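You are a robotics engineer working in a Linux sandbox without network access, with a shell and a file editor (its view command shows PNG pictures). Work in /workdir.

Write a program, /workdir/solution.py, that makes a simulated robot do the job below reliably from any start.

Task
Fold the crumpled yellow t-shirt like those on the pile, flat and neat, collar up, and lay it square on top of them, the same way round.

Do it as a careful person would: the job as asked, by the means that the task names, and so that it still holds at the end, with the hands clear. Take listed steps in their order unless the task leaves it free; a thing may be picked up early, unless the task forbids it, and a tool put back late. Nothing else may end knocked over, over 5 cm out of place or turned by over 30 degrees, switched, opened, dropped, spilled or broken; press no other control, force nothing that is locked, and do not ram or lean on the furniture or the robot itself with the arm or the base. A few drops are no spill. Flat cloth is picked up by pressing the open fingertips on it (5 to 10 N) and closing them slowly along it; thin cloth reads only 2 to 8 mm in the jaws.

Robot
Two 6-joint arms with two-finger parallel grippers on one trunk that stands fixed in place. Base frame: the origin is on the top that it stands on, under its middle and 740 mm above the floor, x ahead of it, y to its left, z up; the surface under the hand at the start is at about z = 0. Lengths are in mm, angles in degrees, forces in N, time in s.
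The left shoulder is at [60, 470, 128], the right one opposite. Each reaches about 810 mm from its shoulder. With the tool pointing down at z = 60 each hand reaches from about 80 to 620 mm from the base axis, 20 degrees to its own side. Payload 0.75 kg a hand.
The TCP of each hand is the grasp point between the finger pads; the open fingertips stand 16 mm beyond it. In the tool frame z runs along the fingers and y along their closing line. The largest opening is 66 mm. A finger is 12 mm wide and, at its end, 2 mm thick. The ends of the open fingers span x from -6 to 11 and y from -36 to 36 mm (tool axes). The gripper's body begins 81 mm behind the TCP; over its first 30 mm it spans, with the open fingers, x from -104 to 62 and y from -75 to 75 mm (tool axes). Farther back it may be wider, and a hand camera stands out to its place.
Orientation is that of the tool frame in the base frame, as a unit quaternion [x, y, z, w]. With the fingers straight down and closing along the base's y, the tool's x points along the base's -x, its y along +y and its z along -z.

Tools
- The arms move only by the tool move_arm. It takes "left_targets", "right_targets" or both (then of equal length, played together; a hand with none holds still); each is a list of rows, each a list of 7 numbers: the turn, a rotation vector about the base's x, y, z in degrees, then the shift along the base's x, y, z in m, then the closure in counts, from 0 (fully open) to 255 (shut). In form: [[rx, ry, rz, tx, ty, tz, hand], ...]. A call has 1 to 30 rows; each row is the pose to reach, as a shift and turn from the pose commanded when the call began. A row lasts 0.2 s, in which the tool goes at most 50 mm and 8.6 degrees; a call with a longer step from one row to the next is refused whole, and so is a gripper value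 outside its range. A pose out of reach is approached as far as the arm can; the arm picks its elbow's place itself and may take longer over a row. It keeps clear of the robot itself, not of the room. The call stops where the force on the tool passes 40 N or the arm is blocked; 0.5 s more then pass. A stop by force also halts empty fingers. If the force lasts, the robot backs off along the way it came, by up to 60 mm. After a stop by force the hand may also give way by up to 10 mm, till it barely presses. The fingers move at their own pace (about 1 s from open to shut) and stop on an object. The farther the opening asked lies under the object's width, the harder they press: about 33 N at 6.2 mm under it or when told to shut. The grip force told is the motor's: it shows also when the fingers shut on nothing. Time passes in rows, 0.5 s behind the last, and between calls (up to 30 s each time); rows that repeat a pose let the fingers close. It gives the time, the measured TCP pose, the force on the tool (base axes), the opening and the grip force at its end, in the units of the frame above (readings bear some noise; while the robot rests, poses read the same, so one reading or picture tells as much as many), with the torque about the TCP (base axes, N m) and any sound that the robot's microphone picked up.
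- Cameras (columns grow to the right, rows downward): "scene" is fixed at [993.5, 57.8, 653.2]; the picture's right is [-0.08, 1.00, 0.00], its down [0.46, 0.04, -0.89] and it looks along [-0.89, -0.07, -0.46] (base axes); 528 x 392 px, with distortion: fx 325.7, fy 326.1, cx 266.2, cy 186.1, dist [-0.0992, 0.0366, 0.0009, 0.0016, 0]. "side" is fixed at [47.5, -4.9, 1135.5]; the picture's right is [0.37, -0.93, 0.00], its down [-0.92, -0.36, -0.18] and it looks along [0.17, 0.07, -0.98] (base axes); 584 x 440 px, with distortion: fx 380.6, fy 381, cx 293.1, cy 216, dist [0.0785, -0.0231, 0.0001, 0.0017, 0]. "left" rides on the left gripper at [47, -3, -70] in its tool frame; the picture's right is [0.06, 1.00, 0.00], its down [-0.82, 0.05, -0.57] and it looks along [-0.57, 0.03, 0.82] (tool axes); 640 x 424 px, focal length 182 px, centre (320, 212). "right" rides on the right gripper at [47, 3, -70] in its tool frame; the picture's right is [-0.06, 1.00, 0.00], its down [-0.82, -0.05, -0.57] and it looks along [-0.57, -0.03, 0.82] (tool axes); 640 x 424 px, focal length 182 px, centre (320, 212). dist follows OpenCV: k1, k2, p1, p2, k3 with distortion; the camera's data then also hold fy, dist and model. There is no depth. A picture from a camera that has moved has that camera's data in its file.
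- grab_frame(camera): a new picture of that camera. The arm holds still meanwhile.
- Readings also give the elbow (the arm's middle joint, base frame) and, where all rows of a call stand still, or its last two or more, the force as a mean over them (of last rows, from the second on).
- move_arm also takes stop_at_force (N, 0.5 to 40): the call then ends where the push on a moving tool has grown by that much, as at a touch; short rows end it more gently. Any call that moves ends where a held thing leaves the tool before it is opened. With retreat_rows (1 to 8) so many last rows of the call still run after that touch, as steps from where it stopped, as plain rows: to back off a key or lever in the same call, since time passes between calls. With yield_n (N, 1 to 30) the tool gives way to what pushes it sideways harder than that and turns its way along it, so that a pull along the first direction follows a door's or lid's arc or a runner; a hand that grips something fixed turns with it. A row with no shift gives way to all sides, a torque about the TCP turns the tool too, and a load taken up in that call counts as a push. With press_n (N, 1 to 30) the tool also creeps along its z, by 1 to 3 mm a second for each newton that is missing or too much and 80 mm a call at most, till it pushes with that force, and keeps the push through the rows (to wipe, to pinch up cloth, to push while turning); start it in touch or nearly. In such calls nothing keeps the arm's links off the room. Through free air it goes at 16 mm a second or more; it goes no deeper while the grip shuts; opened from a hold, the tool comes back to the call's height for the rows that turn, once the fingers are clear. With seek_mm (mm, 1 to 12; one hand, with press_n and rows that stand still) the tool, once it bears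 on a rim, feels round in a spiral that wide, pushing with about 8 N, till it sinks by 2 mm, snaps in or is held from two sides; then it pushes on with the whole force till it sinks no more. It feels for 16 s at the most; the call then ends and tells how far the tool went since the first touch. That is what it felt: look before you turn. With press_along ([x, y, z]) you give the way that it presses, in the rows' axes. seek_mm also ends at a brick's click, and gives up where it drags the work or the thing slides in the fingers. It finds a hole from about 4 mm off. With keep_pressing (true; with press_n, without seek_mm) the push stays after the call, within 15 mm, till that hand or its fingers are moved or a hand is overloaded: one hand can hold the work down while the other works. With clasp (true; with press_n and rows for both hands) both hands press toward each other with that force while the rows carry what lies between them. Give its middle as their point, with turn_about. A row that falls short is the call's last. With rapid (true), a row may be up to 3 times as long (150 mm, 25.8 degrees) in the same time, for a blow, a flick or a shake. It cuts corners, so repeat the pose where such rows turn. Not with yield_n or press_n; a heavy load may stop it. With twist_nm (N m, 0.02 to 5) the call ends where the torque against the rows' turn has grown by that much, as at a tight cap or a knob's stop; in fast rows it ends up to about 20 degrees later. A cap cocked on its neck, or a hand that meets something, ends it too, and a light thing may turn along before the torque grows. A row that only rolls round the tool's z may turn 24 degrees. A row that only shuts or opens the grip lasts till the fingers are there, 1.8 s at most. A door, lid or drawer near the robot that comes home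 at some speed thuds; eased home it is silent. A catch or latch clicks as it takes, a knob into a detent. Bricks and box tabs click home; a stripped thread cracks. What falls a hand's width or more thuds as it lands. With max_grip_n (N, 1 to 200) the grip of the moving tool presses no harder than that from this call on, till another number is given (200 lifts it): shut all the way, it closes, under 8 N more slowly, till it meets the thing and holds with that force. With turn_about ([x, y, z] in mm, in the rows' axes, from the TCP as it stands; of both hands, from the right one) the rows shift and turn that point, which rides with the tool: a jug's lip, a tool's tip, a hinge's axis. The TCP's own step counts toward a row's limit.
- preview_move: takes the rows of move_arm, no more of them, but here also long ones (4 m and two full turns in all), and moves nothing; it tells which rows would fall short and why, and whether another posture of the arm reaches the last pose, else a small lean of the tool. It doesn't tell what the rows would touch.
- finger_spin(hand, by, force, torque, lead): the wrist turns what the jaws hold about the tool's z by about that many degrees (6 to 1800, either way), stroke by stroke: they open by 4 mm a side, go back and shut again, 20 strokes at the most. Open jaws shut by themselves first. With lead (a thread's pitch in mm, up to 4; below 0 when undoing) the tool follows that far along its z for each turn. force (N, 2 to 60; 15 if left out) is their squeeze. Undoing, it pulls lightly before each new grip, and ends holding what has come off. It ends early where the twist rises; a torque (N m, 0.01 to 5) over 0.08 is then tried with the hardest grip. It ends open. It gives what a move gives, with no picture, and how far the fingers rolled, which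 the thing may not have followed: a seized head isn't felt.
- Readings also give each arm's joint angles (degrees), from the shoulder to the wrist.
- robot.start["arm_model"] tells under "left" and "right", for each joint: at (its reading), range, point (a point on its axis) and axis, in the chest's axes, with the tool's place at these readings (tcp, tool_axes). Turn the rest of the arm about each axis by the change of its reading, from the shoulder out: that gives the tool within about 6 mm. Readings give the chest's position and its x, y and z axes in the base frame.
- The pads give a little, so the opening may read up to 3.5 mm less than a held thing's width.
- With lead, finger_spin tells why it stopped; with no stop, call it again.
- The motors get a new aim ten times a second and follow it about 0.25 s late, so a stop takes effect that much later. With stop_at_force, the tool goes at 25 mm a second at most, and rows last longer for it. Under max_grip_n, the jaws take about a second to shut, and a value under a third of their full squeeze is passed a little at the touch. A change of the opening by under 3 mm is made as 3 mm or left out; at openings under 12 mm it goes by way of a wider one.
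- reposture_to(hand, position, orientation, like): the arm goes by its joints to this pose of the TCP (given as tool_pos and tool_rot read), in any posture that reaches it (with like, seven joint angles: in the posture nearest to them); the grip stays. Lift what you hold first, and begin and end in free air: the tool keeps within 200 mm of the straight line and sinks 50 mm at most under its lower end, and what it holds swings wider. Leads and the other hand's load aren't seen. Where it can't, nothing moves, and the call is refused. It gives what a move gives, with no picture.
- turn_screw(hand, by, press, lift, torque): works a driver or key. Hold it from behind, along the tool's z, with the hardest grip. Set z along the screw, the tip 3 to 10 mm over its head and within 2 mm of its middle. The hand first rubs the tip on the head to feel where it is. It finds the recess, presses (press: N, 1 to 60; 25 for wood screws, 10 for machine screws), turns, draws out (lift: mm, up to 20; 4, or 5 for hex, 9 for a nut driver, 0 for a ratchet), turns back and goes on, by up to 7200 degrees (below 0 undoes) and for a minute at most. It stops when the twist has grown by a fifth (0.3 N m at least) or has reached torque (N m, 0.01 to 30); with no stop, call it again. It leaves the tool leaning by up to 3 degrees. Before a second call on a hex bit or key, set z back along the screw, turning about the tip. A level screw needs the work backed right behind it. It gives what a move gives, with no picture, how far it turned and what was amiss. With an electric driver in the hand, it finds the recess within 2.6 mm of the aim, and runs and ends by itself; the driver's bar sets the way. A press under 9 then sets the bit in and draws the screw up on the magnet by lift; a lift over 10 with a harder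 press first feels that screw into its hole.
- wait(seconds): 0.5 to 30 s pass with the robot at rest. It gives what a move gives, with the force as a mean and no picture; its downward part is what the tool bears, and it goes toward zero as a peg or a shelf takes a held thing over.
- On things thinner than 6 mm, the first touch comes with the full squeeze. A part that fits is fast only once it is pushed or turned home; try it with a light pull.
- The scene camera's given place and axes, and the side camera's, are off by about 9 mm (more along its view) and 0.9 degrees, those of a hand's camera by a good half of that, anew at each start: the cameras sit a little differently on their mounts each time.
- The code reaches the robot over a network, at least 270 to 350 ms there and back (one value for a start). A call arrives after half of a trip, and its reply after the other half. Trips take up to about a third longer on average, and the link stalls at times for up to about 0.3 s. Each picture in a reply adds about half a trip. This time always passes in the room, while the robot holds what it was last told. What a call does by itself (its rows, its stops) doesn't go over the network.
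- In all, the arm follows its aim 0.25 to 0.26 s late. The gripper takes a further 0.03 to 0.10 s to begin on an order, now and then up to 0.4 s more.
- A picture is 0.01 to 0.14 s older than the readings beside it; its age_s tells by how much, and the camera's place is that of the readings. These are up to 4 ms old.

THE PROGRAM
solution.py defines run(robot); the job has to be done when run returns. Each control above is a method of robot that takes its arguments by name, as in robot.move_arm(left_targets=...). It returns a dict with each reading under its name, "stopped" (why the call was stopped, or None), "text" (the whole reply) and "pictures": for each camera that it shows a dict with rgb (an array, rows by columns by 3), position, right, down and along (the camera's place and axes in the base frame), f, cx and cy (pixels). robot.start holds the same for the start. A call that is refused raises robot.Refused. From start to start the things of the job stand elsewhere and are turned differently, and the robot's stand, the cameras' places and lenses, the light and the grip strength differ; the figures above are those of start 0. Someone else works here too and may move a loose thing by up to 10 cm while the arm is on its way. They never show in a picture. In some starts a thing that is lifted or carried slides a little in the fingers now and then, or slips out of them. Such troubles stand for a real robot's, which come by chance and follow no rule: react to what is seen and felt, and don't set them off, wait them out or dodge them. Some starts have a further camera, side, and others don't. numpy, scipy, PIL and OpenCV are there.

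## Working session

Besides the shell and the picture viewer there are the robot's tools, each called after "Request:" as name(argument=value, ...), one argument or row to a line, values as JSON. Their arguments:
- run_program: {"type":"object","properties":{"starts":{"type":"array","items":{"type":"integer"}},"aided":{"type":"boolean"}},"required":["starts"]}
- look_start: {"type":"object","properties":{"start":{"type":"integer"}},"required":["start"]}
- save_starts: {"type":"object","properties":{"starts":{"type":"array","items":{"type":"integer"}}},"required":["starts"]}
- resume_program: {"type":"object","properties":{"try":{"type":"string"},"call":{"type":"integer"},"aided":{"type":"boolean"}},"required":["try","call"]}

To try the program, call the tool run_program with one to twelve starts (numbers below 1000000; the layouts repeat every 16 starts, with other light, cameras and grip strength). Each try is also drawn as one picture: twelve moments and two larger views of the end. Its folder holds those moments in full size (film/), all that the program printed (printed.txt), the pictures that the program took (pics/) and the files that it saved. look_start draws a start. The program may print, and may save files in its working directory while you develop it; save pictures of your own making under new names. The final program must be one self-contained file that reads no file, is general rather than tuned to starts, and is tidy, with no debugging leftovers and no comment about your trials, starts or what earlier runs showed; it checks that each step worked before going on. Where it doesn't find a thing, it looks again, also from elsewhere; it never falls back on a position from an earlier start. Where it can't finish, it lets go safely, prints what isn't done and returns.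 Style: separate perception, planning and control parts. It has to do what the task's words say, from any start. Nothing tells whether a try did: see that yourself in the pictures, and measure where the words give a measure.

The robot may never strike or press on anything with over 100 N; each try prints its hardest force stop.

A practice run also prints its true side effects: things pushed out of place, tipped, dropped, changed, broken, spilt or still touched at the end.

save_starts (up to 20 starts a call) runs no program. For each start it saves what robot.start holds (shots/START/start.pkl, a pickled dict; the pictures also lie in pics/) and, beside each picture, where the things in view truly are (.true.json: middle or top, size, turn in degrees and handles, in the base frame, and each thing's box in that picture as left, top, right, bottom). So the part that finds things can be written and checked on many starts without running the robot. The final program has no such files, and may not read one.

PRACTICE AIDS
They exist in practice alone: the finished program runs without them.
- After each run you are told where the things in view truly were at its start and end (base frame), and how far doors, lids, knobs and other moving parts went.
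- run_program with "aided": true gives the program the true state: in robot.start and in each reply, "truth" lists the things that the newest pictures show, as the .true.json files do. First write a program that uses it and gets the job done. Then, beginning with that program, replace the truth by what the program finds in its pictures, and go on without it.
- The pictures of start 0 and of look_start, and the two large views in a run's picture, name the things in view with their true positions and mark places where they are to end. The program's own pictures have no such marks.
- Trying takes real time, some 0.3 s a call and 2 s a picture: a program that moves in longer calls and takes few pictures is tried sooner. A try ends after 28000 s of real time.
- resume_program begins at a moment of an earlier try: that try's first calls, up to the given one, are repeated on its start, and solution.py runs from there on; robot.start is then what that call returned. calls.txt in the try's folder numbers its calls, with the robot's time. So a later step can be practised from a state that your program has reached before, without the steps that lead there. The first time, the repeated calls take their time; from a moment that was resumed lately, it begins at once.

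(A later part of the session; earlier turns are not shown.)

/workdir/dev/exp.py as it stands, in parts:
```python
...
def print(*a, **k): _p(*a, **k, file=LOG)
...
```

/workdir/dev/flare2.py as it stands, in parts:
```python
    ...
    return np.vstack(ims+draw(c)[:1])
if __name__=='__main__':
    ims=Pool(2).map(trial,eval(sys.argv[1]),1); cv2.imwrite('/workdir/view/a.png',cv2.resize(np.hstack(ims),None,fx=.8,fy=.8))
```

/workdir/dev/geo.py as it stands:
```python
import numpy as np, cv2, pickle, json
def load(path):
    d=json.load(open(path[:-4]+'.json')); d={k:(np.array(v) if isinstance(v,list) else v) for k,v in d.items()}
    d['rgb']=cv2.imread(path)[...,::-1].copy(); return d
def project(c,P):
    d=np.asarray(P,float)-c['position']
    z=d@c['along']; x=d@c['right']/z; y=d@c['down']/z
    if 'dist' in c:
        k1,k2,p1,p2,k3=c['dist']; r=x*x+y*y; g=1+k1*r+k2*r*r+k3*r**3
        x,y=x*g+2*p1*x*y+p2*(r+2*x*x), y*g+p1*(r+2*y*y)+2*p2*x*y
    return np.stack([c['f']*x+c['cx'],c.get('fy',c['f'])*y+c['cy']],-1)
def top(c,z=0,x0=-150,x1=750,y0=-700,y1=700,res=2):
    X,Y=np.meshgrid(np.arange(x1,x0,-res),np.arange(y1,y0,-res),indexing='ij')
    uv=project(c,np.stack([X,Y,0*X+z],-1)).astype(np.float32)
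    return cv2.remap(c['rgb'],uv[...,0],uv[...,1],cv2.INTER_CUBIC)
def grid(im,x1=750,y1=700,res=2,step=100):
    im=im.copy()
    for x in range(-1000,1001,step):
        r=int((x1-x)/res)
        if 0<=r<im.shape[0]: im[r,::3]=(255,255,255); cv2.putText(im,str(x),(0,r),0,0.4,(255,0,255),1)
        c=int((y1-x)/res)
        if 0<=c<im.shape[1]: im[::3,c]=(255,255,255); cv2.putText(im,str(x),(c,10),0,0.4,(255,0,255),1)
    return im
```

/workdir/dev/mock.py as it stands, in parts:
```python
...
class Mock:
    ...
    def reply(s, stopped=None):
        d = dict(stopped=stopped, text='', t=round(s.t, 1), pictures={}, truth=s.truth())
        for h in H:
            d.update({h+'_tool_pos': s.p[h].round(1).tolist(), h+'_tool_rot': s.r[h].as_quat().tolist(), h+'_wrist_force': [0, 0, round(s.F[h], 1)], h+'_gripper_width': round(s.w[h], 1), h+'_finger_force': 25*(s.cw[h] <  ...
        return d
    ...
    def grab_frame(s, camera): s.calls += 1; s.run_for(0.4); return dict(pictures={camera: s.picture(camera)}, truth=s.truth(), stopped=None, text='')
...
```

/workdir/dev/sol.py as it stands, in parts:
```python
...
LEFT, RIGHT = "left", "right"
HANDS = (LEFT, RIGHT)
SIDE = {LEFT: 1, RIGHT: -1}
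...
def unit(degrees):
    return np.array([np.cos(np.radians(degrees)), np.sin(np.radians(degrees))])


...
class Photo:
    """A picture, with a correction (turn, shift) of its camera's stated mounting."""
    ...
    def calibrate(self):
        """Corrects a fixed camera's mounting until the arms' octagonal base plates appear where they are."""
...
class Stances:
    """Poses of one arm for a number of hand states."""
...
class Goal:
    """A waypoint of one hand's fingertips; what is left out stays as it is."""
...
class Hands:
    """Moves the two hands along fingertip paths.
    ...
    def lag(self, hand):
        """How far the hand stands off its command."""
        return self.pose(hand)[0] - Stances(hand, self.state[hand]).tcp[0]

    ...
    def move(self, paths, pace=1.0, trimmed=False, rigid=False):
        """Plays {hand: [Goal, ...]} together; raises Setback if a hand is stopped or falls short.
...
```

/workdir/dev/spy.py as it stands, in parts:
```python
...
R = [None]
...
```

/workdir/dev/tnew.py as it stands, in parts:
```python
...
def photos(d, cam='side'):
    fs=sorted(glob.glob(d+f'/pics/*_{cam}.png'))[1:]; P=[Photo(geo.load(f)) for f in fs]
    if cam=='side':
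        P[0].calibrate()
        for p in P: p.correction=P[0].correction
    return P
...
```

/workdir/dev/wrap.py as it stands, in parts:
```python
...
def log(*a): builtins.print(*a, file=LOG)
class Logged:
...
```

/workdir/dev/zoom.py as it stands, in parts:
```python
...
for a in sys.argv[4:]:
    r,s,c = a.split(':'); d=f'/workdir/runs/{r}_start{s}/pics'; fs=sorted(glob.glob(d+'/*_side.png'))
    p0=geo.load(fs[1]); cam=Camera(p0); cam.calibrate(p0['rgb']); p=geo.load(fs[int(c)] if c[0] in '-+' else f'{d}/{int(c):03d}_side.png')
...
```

View /workdir/view/b.png

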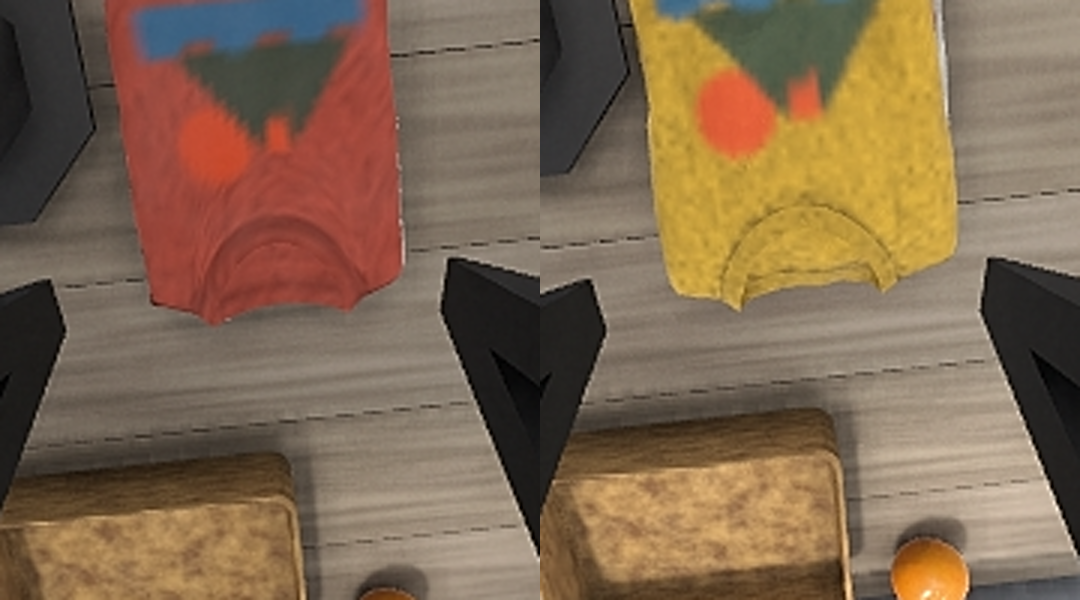

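```bash
cd /workdir; grep -h 'pic \[\[' runs/017_start*/log.txt | awk '{print $NF, $(NF-1)}' | awk '$1>80' | tr '\n' ';'; echo; cat > solution.py <<'E'
import sys; sys.path.insert(0, '/workdir/dev')
from spy import *
def run(robot):
    R[0] = robot = Logged(robot); H = Hands(robot)
    log([(j['range']) for j in robot.start['arm_model']['right']['joints']] if 'joints' in robot.start['arm_model']['right'] else robot.start['arm_model']['right'])
    def st(h, span, tilt):
        yaw = -90*SIDE[h]; return np.r_[430, SIDE[h]*span/2, 130, yaw, tilt*unit(yaw), 0]
    H.move({h: [Goal(st(h, 200, 44)[:3], st(h, 200, 44)[3], st(h, 200, 44)[4:6], 0)] for h in HANDS}, pace=1.5)
    H.move({h: [Goal(st(h, 56, 44)[:3])] for h in HANDS}, rigid=True)
    robot.grab_frame(camera='scene'); robot.grab_frame(camera='side')
    for tl, tr in ((44, 36), (44, 30), (44, 24), (44, 18), (44, 12), (44, 4), (36, 36), (30, 30), (24, 24)):
        args = {}
        for h, t in zip(HANDS, (tl, tr)):
            a, b = Stances(h, H.state[h]), Stances(h, st(h, 56, t))
            args[h+'_targets'] = np.c_[(b.rotation*a.rotation[0].inv()).as_rotvec(degrees=True), (b.tcp-a.tcp)/1000, [255]].tolist()
        log(tl, tr, robot.preview_move(**args)['text'][:400])
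    for tr in (36, 30, 24, 18):
        H.move({RIGHT: [Goal(lean=(0, tr), rows=3)]}, rigid=True)
        log(tr, H.lag(LEFT), H.lag(RIGHT), H.reply['left_wrist_force'], H.reply['right_wrist_force'])
        robot.grab_frame(camera='scene'); robot.grab_frame(camera='side')
E
```

```text
106.0 0.25;112.0 0.27;100.0 0.3;120.0 0.24;118.0 0.24;121.0 0.24;100.0 0.26;104.0 0.24;98.0 0.28;129.0 0.27;117.0 0.27;104.0 0.3;103.0 0.24;106.0 0.25;101.0 0.25;108.0 0.22;108.0 0.23;104.0 0.23;98.0 0.26;113.0 0.22;112.0 0.22;116.0 0.23;121.0 0.25;111.0 0.28;109.0 0.27;108.0 0.28;103.0 0.31;114.0 0.27;111.0 0.26;96.0 0.29;101.0 0.26;
```

Request:
run_program(
  starts=[16],
  aided=true,
)

```text
start 16: the program ran to its end; ended at 19 s after 25 calls; force stops 0; side effects: none; picture: runs/018_start16/film.png
truly, at the start (base frame, mm): yellow t-shirt middle [162.0, 74.0, 22.0], its own corners (two of the hem, then the upper outer ends) [[109.0, 58.0, 3.0], [167.0, 79.0, 2.0], [186.0, 8.0, 1.0], [135.0, 194.0, 2.0]], the middle of its top edge [213.0, 102.0, 2.0], 22% lying open; flat washing basket middle [485.0, -390.0, 38.0], turned 0.0 degrees; folded red t-shirt middle [135.0, -251.0, 52.0], turned -90.0 degrees; folded white t-shirt middle [143.0, -245.0, 31.0], turned -89.0 degrees; orange middle [575.0, -170.0, 35.0], turned -90.0 degrees; folded teal t-shirt middle [135.0, -253.0, 10.0], turned -91.0 degrees; mug middle [565.0, 590.0, 48.0], turned 110.0 degrees
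truly, at the end (base frame, mm): yellow t-shirt middle [162.0, 74.0, 22.0], its own corners (two of the hem, then the upper outer ends) [[109.0, 58.0, 3.0], [167.0, 79.0, 2.0], [186.0, 8.0, 1.0], [135.0, 194.0, 2.0]], the middle of its top edge [213.0, 102.0, 2.0], 22% lying open; orange middle [575.0, -170.0, 35.0], turned -90.0 degrees; flat washing basket middle [485.0, -390.0, 38.0], turned 0.0 degrees; folded red t-shirt middle [135.0, -251.0, 52.0], turned -90.0 degrees; folded white t-shirt middle [143.0, -245.0, 31.0], turned -89.0 degrees; folded teal t-shirt middle [135.0, -253.0, 10.0], turned -91.0 degrees
```

```bash
cd /workdir; cut -c1-900 runs/018_start16/log.txt; python3 - <<'E'
import cv2,glob,numpy as np
d='runs/018_start16/pics/'
A=[cv2.imread(f) for f in sorted(glob.glob(d+'*_scene.png'))[1:]]; B=[cv2.imread(f) for f in sorted(glob.glob(d+'*_side.png'))[1:]]
print(A[0].shape)
cv2.imwrite('view/b.png',np.vstack([np.hstack([cv2.resize(a[130:330,160:360],None,fx=1.3,fy=1.3) for a in A]),np.hstack([cv2.resize(a[20:220,260:460],None,fx=1.3,fy=1.3) for a in B])]))
E
```

```text
{'at': [-0.01, -3.8, 0.0, 99.22, -0.12, 85.47, -0.16], 'range': [[-175.0, 175.0], [-104.0, 70.0], [0.0, 0.0], [2.0, 178.0], [-175.0, 175.0], [-105.0, 126.0], [-175.0, 175.0]], 'point': [[60.0, -470.0, -48.0], [60.0, -470.0, 0.0], [60.0, -470.0, 0.0], [99.5, -470.0, 303.3], [298.6, -470.1, 284.4], [398.2, -470.1, 275.0], [396.6, -470.3, 170.2]], 'axis': [[0.0, 0.0, 1.0], [0.0002, 1.0, 0.0], [0.0, 0.0, 0.0], [0.0002, 1.0, 0.0], [0.9955, -0.0002, -0.0945], [0.0, 1.0, -0.0021], [-0.0156, -0.0021, -0.9999]], 'slides': [False, False, False, False, False, False, False], 'tcp': [395.1, -470.5, 75.3], 'tool_axes': [[-0.9999, -0.002, 0.0148], [-0.002, 1.0, -0.0021], [-0.0148, -0.0021, -0.9999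]]}
  #1 t=2.6 real=3 cpu=0.1 | l [427. 114. 142.] F[-6.  4. -0.] w0.0 | r [ 424. -111.  145.] F[-6. -4. -0.] w0.0 
  #2 t=3.9 real=1 cpu=0.0 | l [426.  38. 143.] F[-5.  6.  0.] w0.0 | r [424. -39. 144.] F[-7. -5. -2.] w0.0 
  #4 pic [[109, 58, 3], [167, 79, 2], [186, 8, 1], [135, 194, 2]] [213.0, 102.0, 2.0] 0.22 65.0
44 36 every row is in reach
44 30 every row is in reach
44 24 every row is in reach
44 18 every row is in reach
44 12 every row is in reach
44 4 every row is in reach
36 36 every row is in reach
30 30 every row is in reach
24 24 every row is in reach
  #14 t=10.0 real=2 cpu=0.0 | r [429. -38. 145.] F[-8. -6. -1.] w0.0 
36 [-2.  0. -6.] [-1. -2. -5.] [-3.0, 3.2, -1.1] [-7.9, -6.0, -1.4]
  #16 pic [[109, 58, 3], [167, 79, 2], [186, 8, 1], [135, 194, 2]] [213.0, 102.0, 2.0] 0.22 65.0
  #17 t=12.6 real=2 cpu=0.0 | r [429. -37. 145.] F[-7. -7. -2.] w0.0 
30 [-2.  0. -6.] [-1. -3. -5.] [-1.7, 2.7, 0.7] [-7.4, -6.7, -2.3]
  #19 pic [[109, 58, 3], [167, 79, 2], [186, 8, 1], [135, 194, 2]] [213.0, 102.0, 2.0] 0.22 65.0
  #20 t=15.2 real=2 cpu=0.0 | r [429. -35. 145.] F[-8. -8. -2.] w0.0 
24 [-2.  0. -6.] [-1. -3. -4.] [-1.3, 1.2, -0.1] [-8.1, -8.2, -2.5]
  #22 pic [[109, 58, 3], [167, 79, 2], [186, 8, 1], [135, 194, 2]] [213.0, 102.0, 2.0] 0.22 65.0
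  #23 t=17.8 real=3 cpu=0.0 | r [434. -36. 146.] F[ -8. -12.  -2.] w0.0 
18 [ 1.  2. -6.] [ 4. -5. -3.] [-1.7, 4.4, -1.0] [-8.1, -11.8, -2.2]
  #25 pic [[109, 58, 3], [167, 79, 2], [186, 8, 1], [135, 194, 2]] [213.0, 102.0, 2.0] 0.22 65.0
(392, 528, 3)
```

View /workdir/view/b.png

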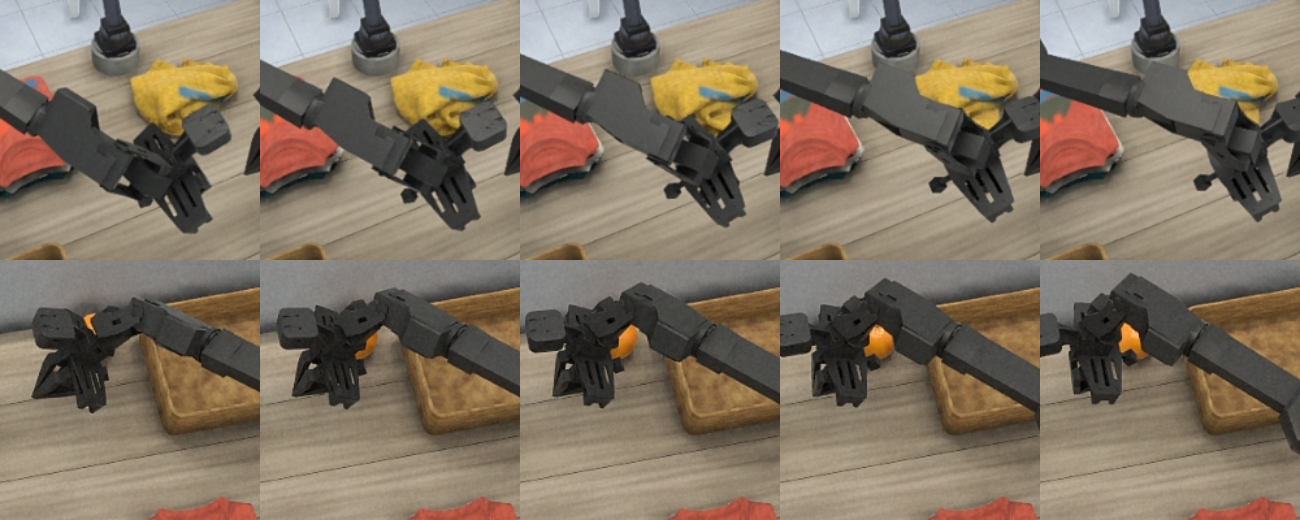

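```bash
cd /workdir; python3 - <<'E'
import cv2,glob,numpy as np
d='runs/018_start16/pics/'
A=[cv2.imread(f) for f in sorted(glob.glob(d+'*_scene.png'))[1:]]; B=[cv2.imread(f) for f in sorted(glob.glob(d+'*_side.png'))[1:]]
g=lambda a:np.clip(a.astype(float)*1.8,0,255).astype(np.uint8)
cv2.imwrite('view/b.png',np.vstack([np.hstack([cv2.resize(g(a[170:290,290:410]),None,fx=2,fy=2) for a in A]),np.hstack([cv2.resize(g(a[30:150,200:320]),None,fx=2,fy=2) for a in B])]))
E
```

```text
(no output)
```

View /workdir/view/b.png

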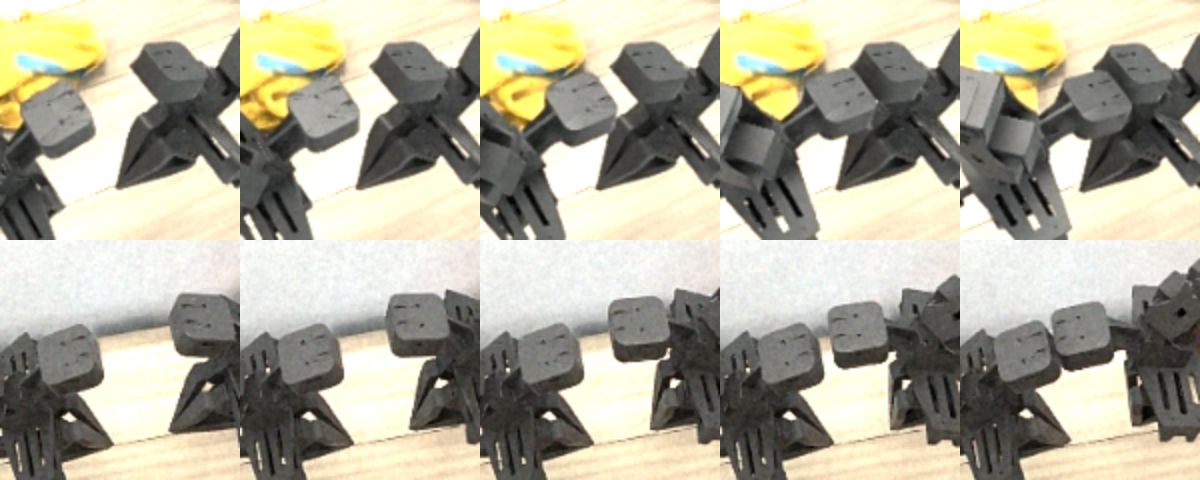

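```bash
cd /workdir; cat > dev/zoom2.py <<'E'
import sys, glob, os; sys.path.insert(0,'/workdir/dev')
import geo, sol, cv2, numpy as np
def photo(r,s,c,cam='side'):
    d=f'/workdir/runs/{r}_start{s}/pics'; fs=sorted(glob.glob(d+f'/*_{cam}.png'))
    p0=sol.Photo(geo.load(fs[1] if r!='018' and cam=='side' else fs[0])); p0.calibrate()
    p=sol.Photo(geo.load(fs[int(c)] if c[0] in '-+' else f'{d}/{int(c):03d}_{cam}.png')); p.correction=p0.correction; return p
if __name__=='__main__':
    out, cols = sys.argv[1], int(sys.argv[2]); x0,x1,y0,y1,res,z = map(float, sys.argv[3].split(',')); ims=[]
    for a in sys.argv[4:]:
        p=photo(*a.split(':'))
        X,Y=np.meshgrid(np.arange(x1,x0,-res),np.arange(y1,y0,-res),indexing='ij'); uv=p.project(np.dstack([X,Y,0*X+z]),p.correction).astype(np.float32)
        im=cv2.remap(p.data['rgb'],uv[...,0],uv[...,1],cv2.INTER_CUBIC); im=(255*(im/255)**0.7).astype(np.uint8)
        for g in range(-600,700,50):
            if x0<g<x1: im[int((x1-g)/res),::8]=255; cv2.putText(im,str(g),(0,int((x1-g)/res)),0,.3,(0,0,0))
            if y0<g<y1: im[::8,int((y1-g)/res)]=255; cv2.putText(im,str(g),(int((y1-g)/res),8),0,.3,(0,0,0))
        cv2.putText(im,a,(30,im.shape[0]-4),0,.45,(255,255,255)); ims.append(im)
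    ims+=[0*ims[0]]*(-len(ims)%cols)
    cv2.imwrite(out,np.vstack([np.hstack(ims[i:i+cols]) for i in range(0,len(ims),cols)])[...,::-1])
E
python3 dev/zoom2.py view/a.png 3 380,520,-110,110,0.55,130 018:16:+1 018:16:+3 018:16:+5; python3 dev/zoom2.py view/b.png 3 0,130,-365,-145,0.55,95 017:16:-1 017:29:-1 017:24:-1 017:18:-2 017:26:-2 017:19:-2; python3 -c "
import cv2,numpy as np
cv2.imwrite('view/a.png',np.vstack([cv2.imread('view/a.png'),cv2.imread('view/b.png')]))"; for s in 16 29 24 18 26 19; do grep CARRY runs/017_start$s/log.txt | tail -1; done
```

```text
CARRY | [  46. -220.   94.  -89.   -9.  -45.] lag [  4.   0. -20.] F [  1. -16.   1.] 5.0 | [  47. -291.   78.   91.    9.   29.] lag [-0. -2.  2.] F [ 0. -1. -1.] 5.2
CARRY | [  36. -225.   73.  -88.  -14.  -49.] lag [15. -2.  2.] F [ 3. -8.  4.] 6.2 | [  55. -306.   68.   92.  -16.   25.] lag [ 3.  4. 10.] F [-1.  2.  9.] 7.0
CARRY | [  57. -221.   89.  -93.   -8.  -44.] lag [ 5.  0. -3.] F [ 1. -1.  3.] 6.4 | [  63. -294.   82.   87.   18.   29.] lag [ 1. -4.  0.] F [ 2. -1. -3.] 6.3
CARRY | [  54. -217.   96.  -89.   -9.  -49.] lag [ 0.  0. -9.] F [ 0. -7.  2.] 5.2 | [  43. -295.   73.   91.    4.   25.] lag [1. 0. 6.] F [2. 1. 1.] 4.6
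CARRY | [  50. -214.   84.  -87.   -8.  -40.] lag [3. 3. 0.] F [-0. -4.  3.] 4.4 | [  57. -298.   74.   93.  -22.   35.] lag [3. 1. 8.] F [0. 0. 5.] 4.8
CARRY | [  46. -226.   92.  -89.   -9.  -49.] lag [  7.   1. -11.] F [  1. -11.   1.] 4.1 | [  67. -295.   84.   91.  -16.   29.] lag [-1.  0.  5.] F [-1.  1.  1.] 5.2
```

View /workdir/view/a.png

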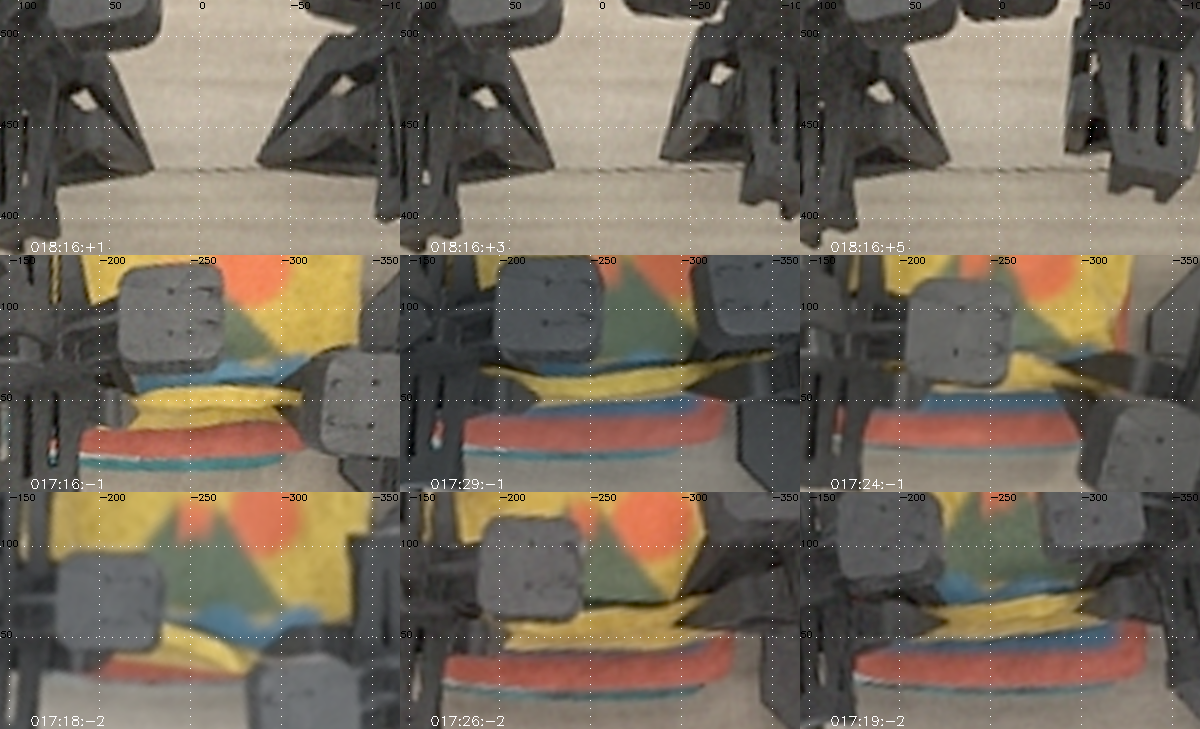

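```bash
cd /workdir; grep -A8 '^BED' runs/017_start25/log.txt | cut -c1-200; sed -n 1,200p runs/017_start23/log.txt | awk '/^STRIP/{exit} {print}' | grep -E '^(  #[0-9]+ t|PINCH|FLAT)' | cut -c1-170
```

```text
BED [  25. -260.] 0.5 aside -16.3 beyond -17.6 sides [-108.   70.] [-112.   80.] [-109.   75.] next (array([  40., -260.]), np.float64(5.9))
  #61 t=141.9 real=43 cpu=0.2 | l [  59. -217.   99.] F[  2. -19.   1.] w3.6 | r [  61. -302.  110.] F[-1.  2.  2.] w6.4 
SETBACK in move : the left hand fell short
SETBACK in carry : the left hand fell short
SETBACK in stack : the left hand fell short
SETBACK in fold_and_stack : the left hand fell short
  #62 t=147.8 real=94 cpu=0.4 | l [323. 140.  99.] F[ 1. -2.  3.] w3.6 | r [318.  60.  71.] F[0. 1. 3.] w6.2 
  #63 t=149.3 real=17 cpu=0.0 | l [319. 143. 139.] F[ 1. -1. -4.] w33.6 | r [318.  54. 102.] F[-0.  0. -5.] w34.2 
  #64 t=152.3 real=15 cpu=0.2 | l [307. 538. 256.] F[ 0.  1. -4.] w65.5 | r [ 300. -536.  234.] F[-4.  1. -4.] w65.8 
  #1 t=1.3 real=2 cpu=0.0 | l [304. 541. 237.] F[5. 1. 3.] w65.9 | r [ 306. -539.  237.] F[ 4. -1.  2.] w65.9 
  #4 t=4.7 real=2 cpu=0.1 | r [ 165. -263.  359.] F[-3. -1. -4.] w65.9 
  #6 t=7.2 real=2 cpu=0.0 | r [ 299. -539.  241.] F[ 1. -0.  3.] w65.9 
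  #8 t=10.8 real=4 cpu=0.2 | l [ 86. 263.  43.] F[-0. -1.  3.] w30.3 
  #9 t=17.7 real=65 cpu=0.0 | l [ 83. 272.  28.] F[-0.  1. -4.] w3.0 
PINCH left [ 85. 267.] (8, 30, 3, 0.7, 1.0, 10, {'left': 0, 'right': 0}) dev 0 lean [0. 0.] held 3.0 at [ 83. 274.  12.]
  #10 t=21.2 real=46 cpu=0.1 | l [367.  -1. 573.] F[-5.  6. -9.] w3.0 
  #11 t=26.2 real=46 cpu=0.1 | l [331. 536.  45.] F[0. 1. 2.] w3.0 
  #13 t=29.9 real=29 cpu=0.2 | r [429.  95.  40.] F[0. 1. 2.] w34.4 
  #14 t=32.2 real=23 cpu=0.0 | r [430.  97.  26.] F[ -7. -10.  -0.] w3.0 
PINCH right [433. 103.] (12, 34, 3, 0.7, 0.6, 10, {'left': 0, 'right': 0}) dev -50 lean [ 1. 32.] held 3.0 at [431. 103.   6.]
  #15 t=35.0 real=29 cpu=0.1 | l [161. 341. 411.] F[-0. -2. -4.] w3.0 | r [ 158. -106.  409.] F[1. 8. 7.] w3.0 
  #16 t=38.7 real=39 cpu=0.1 | l [492. 339.  26.] F[-6.  1.  1.] w3.0 | r [ 493. -108.   27.] F[-9. -9.  0.] w3.0 
  #18 t=41.0 real=17 cpu=0.2 | l [493. 340.  70.] F[ 0. -1. -3.] w34.0 | r [ 497. -114.   64.] F[ 0.  0. -4.] w34.0 
  #19 t=43.6 real=3 cpu=0.1 | l [194. 242.  42.] F[1. 0. 2.] w34.0 | r [192. -37.  40.] F[1. 1. 3.] w34.0 
  #20 t=46.8 real=32 cpu=0.0 | l [190. 243.  29.] F[ 0. -2. -5.] w2.6 | r [192. -41.  18.] F[ 0.  2. -4.] w3.3 
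PINCH left [191. 242.] (0, 34, 5, 0.7, 0.2, 6, {'left': 0, 'right': 0}) dev -20 lean [0. 0.] held 2.6 at [187. 244.  13.]
PINCH right [191. -38.] (0, 34, 5, 0.7, 0.2, 6, {'left': 0, 'right': 0}) dev 30 lean [0. 0.] held 3.3 at [190. -42.   2.]
  #21 t=50.6 real=63 cpu=0.1 | l [496. 259. 471.] F[ 4. -2.  3.] w2.6 | r [551. -16. 466.] F[-9. -6. -6.] w3.0 
  #22 t=55.3 real=83 cpu=0.1 | l [ 80. 160.  28.] F[-0. -2.  3.] w2.6 | r [ 138. -104.   25.] F[1. 4. 1.] w3.0 
  #23 t=57.2 real=35 cpu=0.0 | l [ 79. 165.  73.] F[ 0. -0. -4.] w33.7 | r [ 138. -107.   70.] F[-0. -0. -4.] w34.0 
  #24 t=59.7 real=4 cpu=0.2 | l [299. 536. 233.] F[-3. -0. -4.] w65.9 | r [ 300. -537.  238.] F[-4.  1. -4.] w65.5 
FLAT [95. 22.] 14 W [-152.  158.] [-158.  154.] neck [  0. 429.] u [-208.   -5.] [185. 431.]
  #26 t=63.5 real=5 cpu=0.5 | l [489.  30.  44.] F[0. 0. 2.] w44.4 | r [139. -61.  41.] F[ 0. -0.  3.] w43.7 
  #27 t=70.9 real=91 cpu=0.0 | l [493.  26.  25.] F[-8.  8. -1.] w3.0 | r [137. -67.  20.] F[ 1.  1. -6.] w4.8 
PINCH right [134. -60.] (20, 44, 5, 2.6, 2.0, 0, {'left': 0, 'right': 0}) dev 5 lean [0. 0.] held 4.8 at [135. -67.   4.]
PINCH left [496.  27.] (20, 44, 5, 2.6, 2.0, 0, {'left': 0, 'right': 0}) dev -10 lean [16.  1.] held 3.0 at [495.  26.   6.]
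  #28 t=73.7 real=54 cpu=0.1 | l [459. 207. 173.] F[ 8. -6.  2.] w3.3 | r [100. 113. 177.] F[ 0. -9. -2.] w4.4 
  #29 t=76.4 real=44 cpu=0.1 | l [497.  30.  22.] F[-2.  2.  1.] w3.3 | r [141. -66.  21.] F[2. 7. 2.] w4.4 
  #30 t=78.0 real=22 cpu=0.0 | l [496.  30.  61.] F[ 10. -12.  -1.] w26.3 | r [139. -72.  74.] F[ 0.  0. -4.] w25.5 
  #31 t=80.6 real=6 cpu=0.1 | l [303. 542. 237.] F[4. 2. 2.] w65.9 | r [ 301. -539.  237.] F[-3.  1. -2.] w65.9 
  #33 t=84.7 real=5 cpu=0.3 | l [461. 184.  41.] F[ 1. -1.  2.] w43.7 | r [98. 91. 40.] F[0. 1. 2.] w43.7 
  #34 t=91.5 real=103 cpu=0.0 | l [457. 185.  20.] F[-1.  0. -1.] w3.7 | r [100.  88.  22.] F[-1. -7. -1.] w3.3 
PINCH right [96. 90.] (20, 44, 5, 2.6, 2.0, 0, {'left': 0, 'right': 0}) dev 5 lean [0. 0.] held 3.3 at [98. 87.  6.]
PINCH left [460. 184.] (20, 44, 5, 2.6, 2.0, 0, {'left': 0, 'right': 0}) dev -5 lean [0. 0.] held 3.7 at [455. 185.   4.]
  #35 t=94.0 real=46 cpu=0.1 | l [512.  17. 174.] F[-8.  8. -3.] w3.7 | r [150. -84. 176.] F[2. 8. 0.] w3.3 
  #36 t=96.8 real=38 cpu=0.1 | l [468. 189.  21.] F[ 6. -4.  4.] w4.1 | r [104.  90.  21.] F[1. 6. 2.] w3.3 
  #37 t=98.2 real=23 cpu=0.0 | l [465. 196.  68.] F[ 1. -0. -5.] w25.9 | r [102.  90.  62.] F[ 1. 11. -1.] w26.3 
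  #38 t=101.3 real=5 cpu=0.2 | l [308. 537. 236.] F[4. 1. 2.] w65.9 | r [ 298. -540.  239.] F[-3.  0. -4.] w65.9 
```

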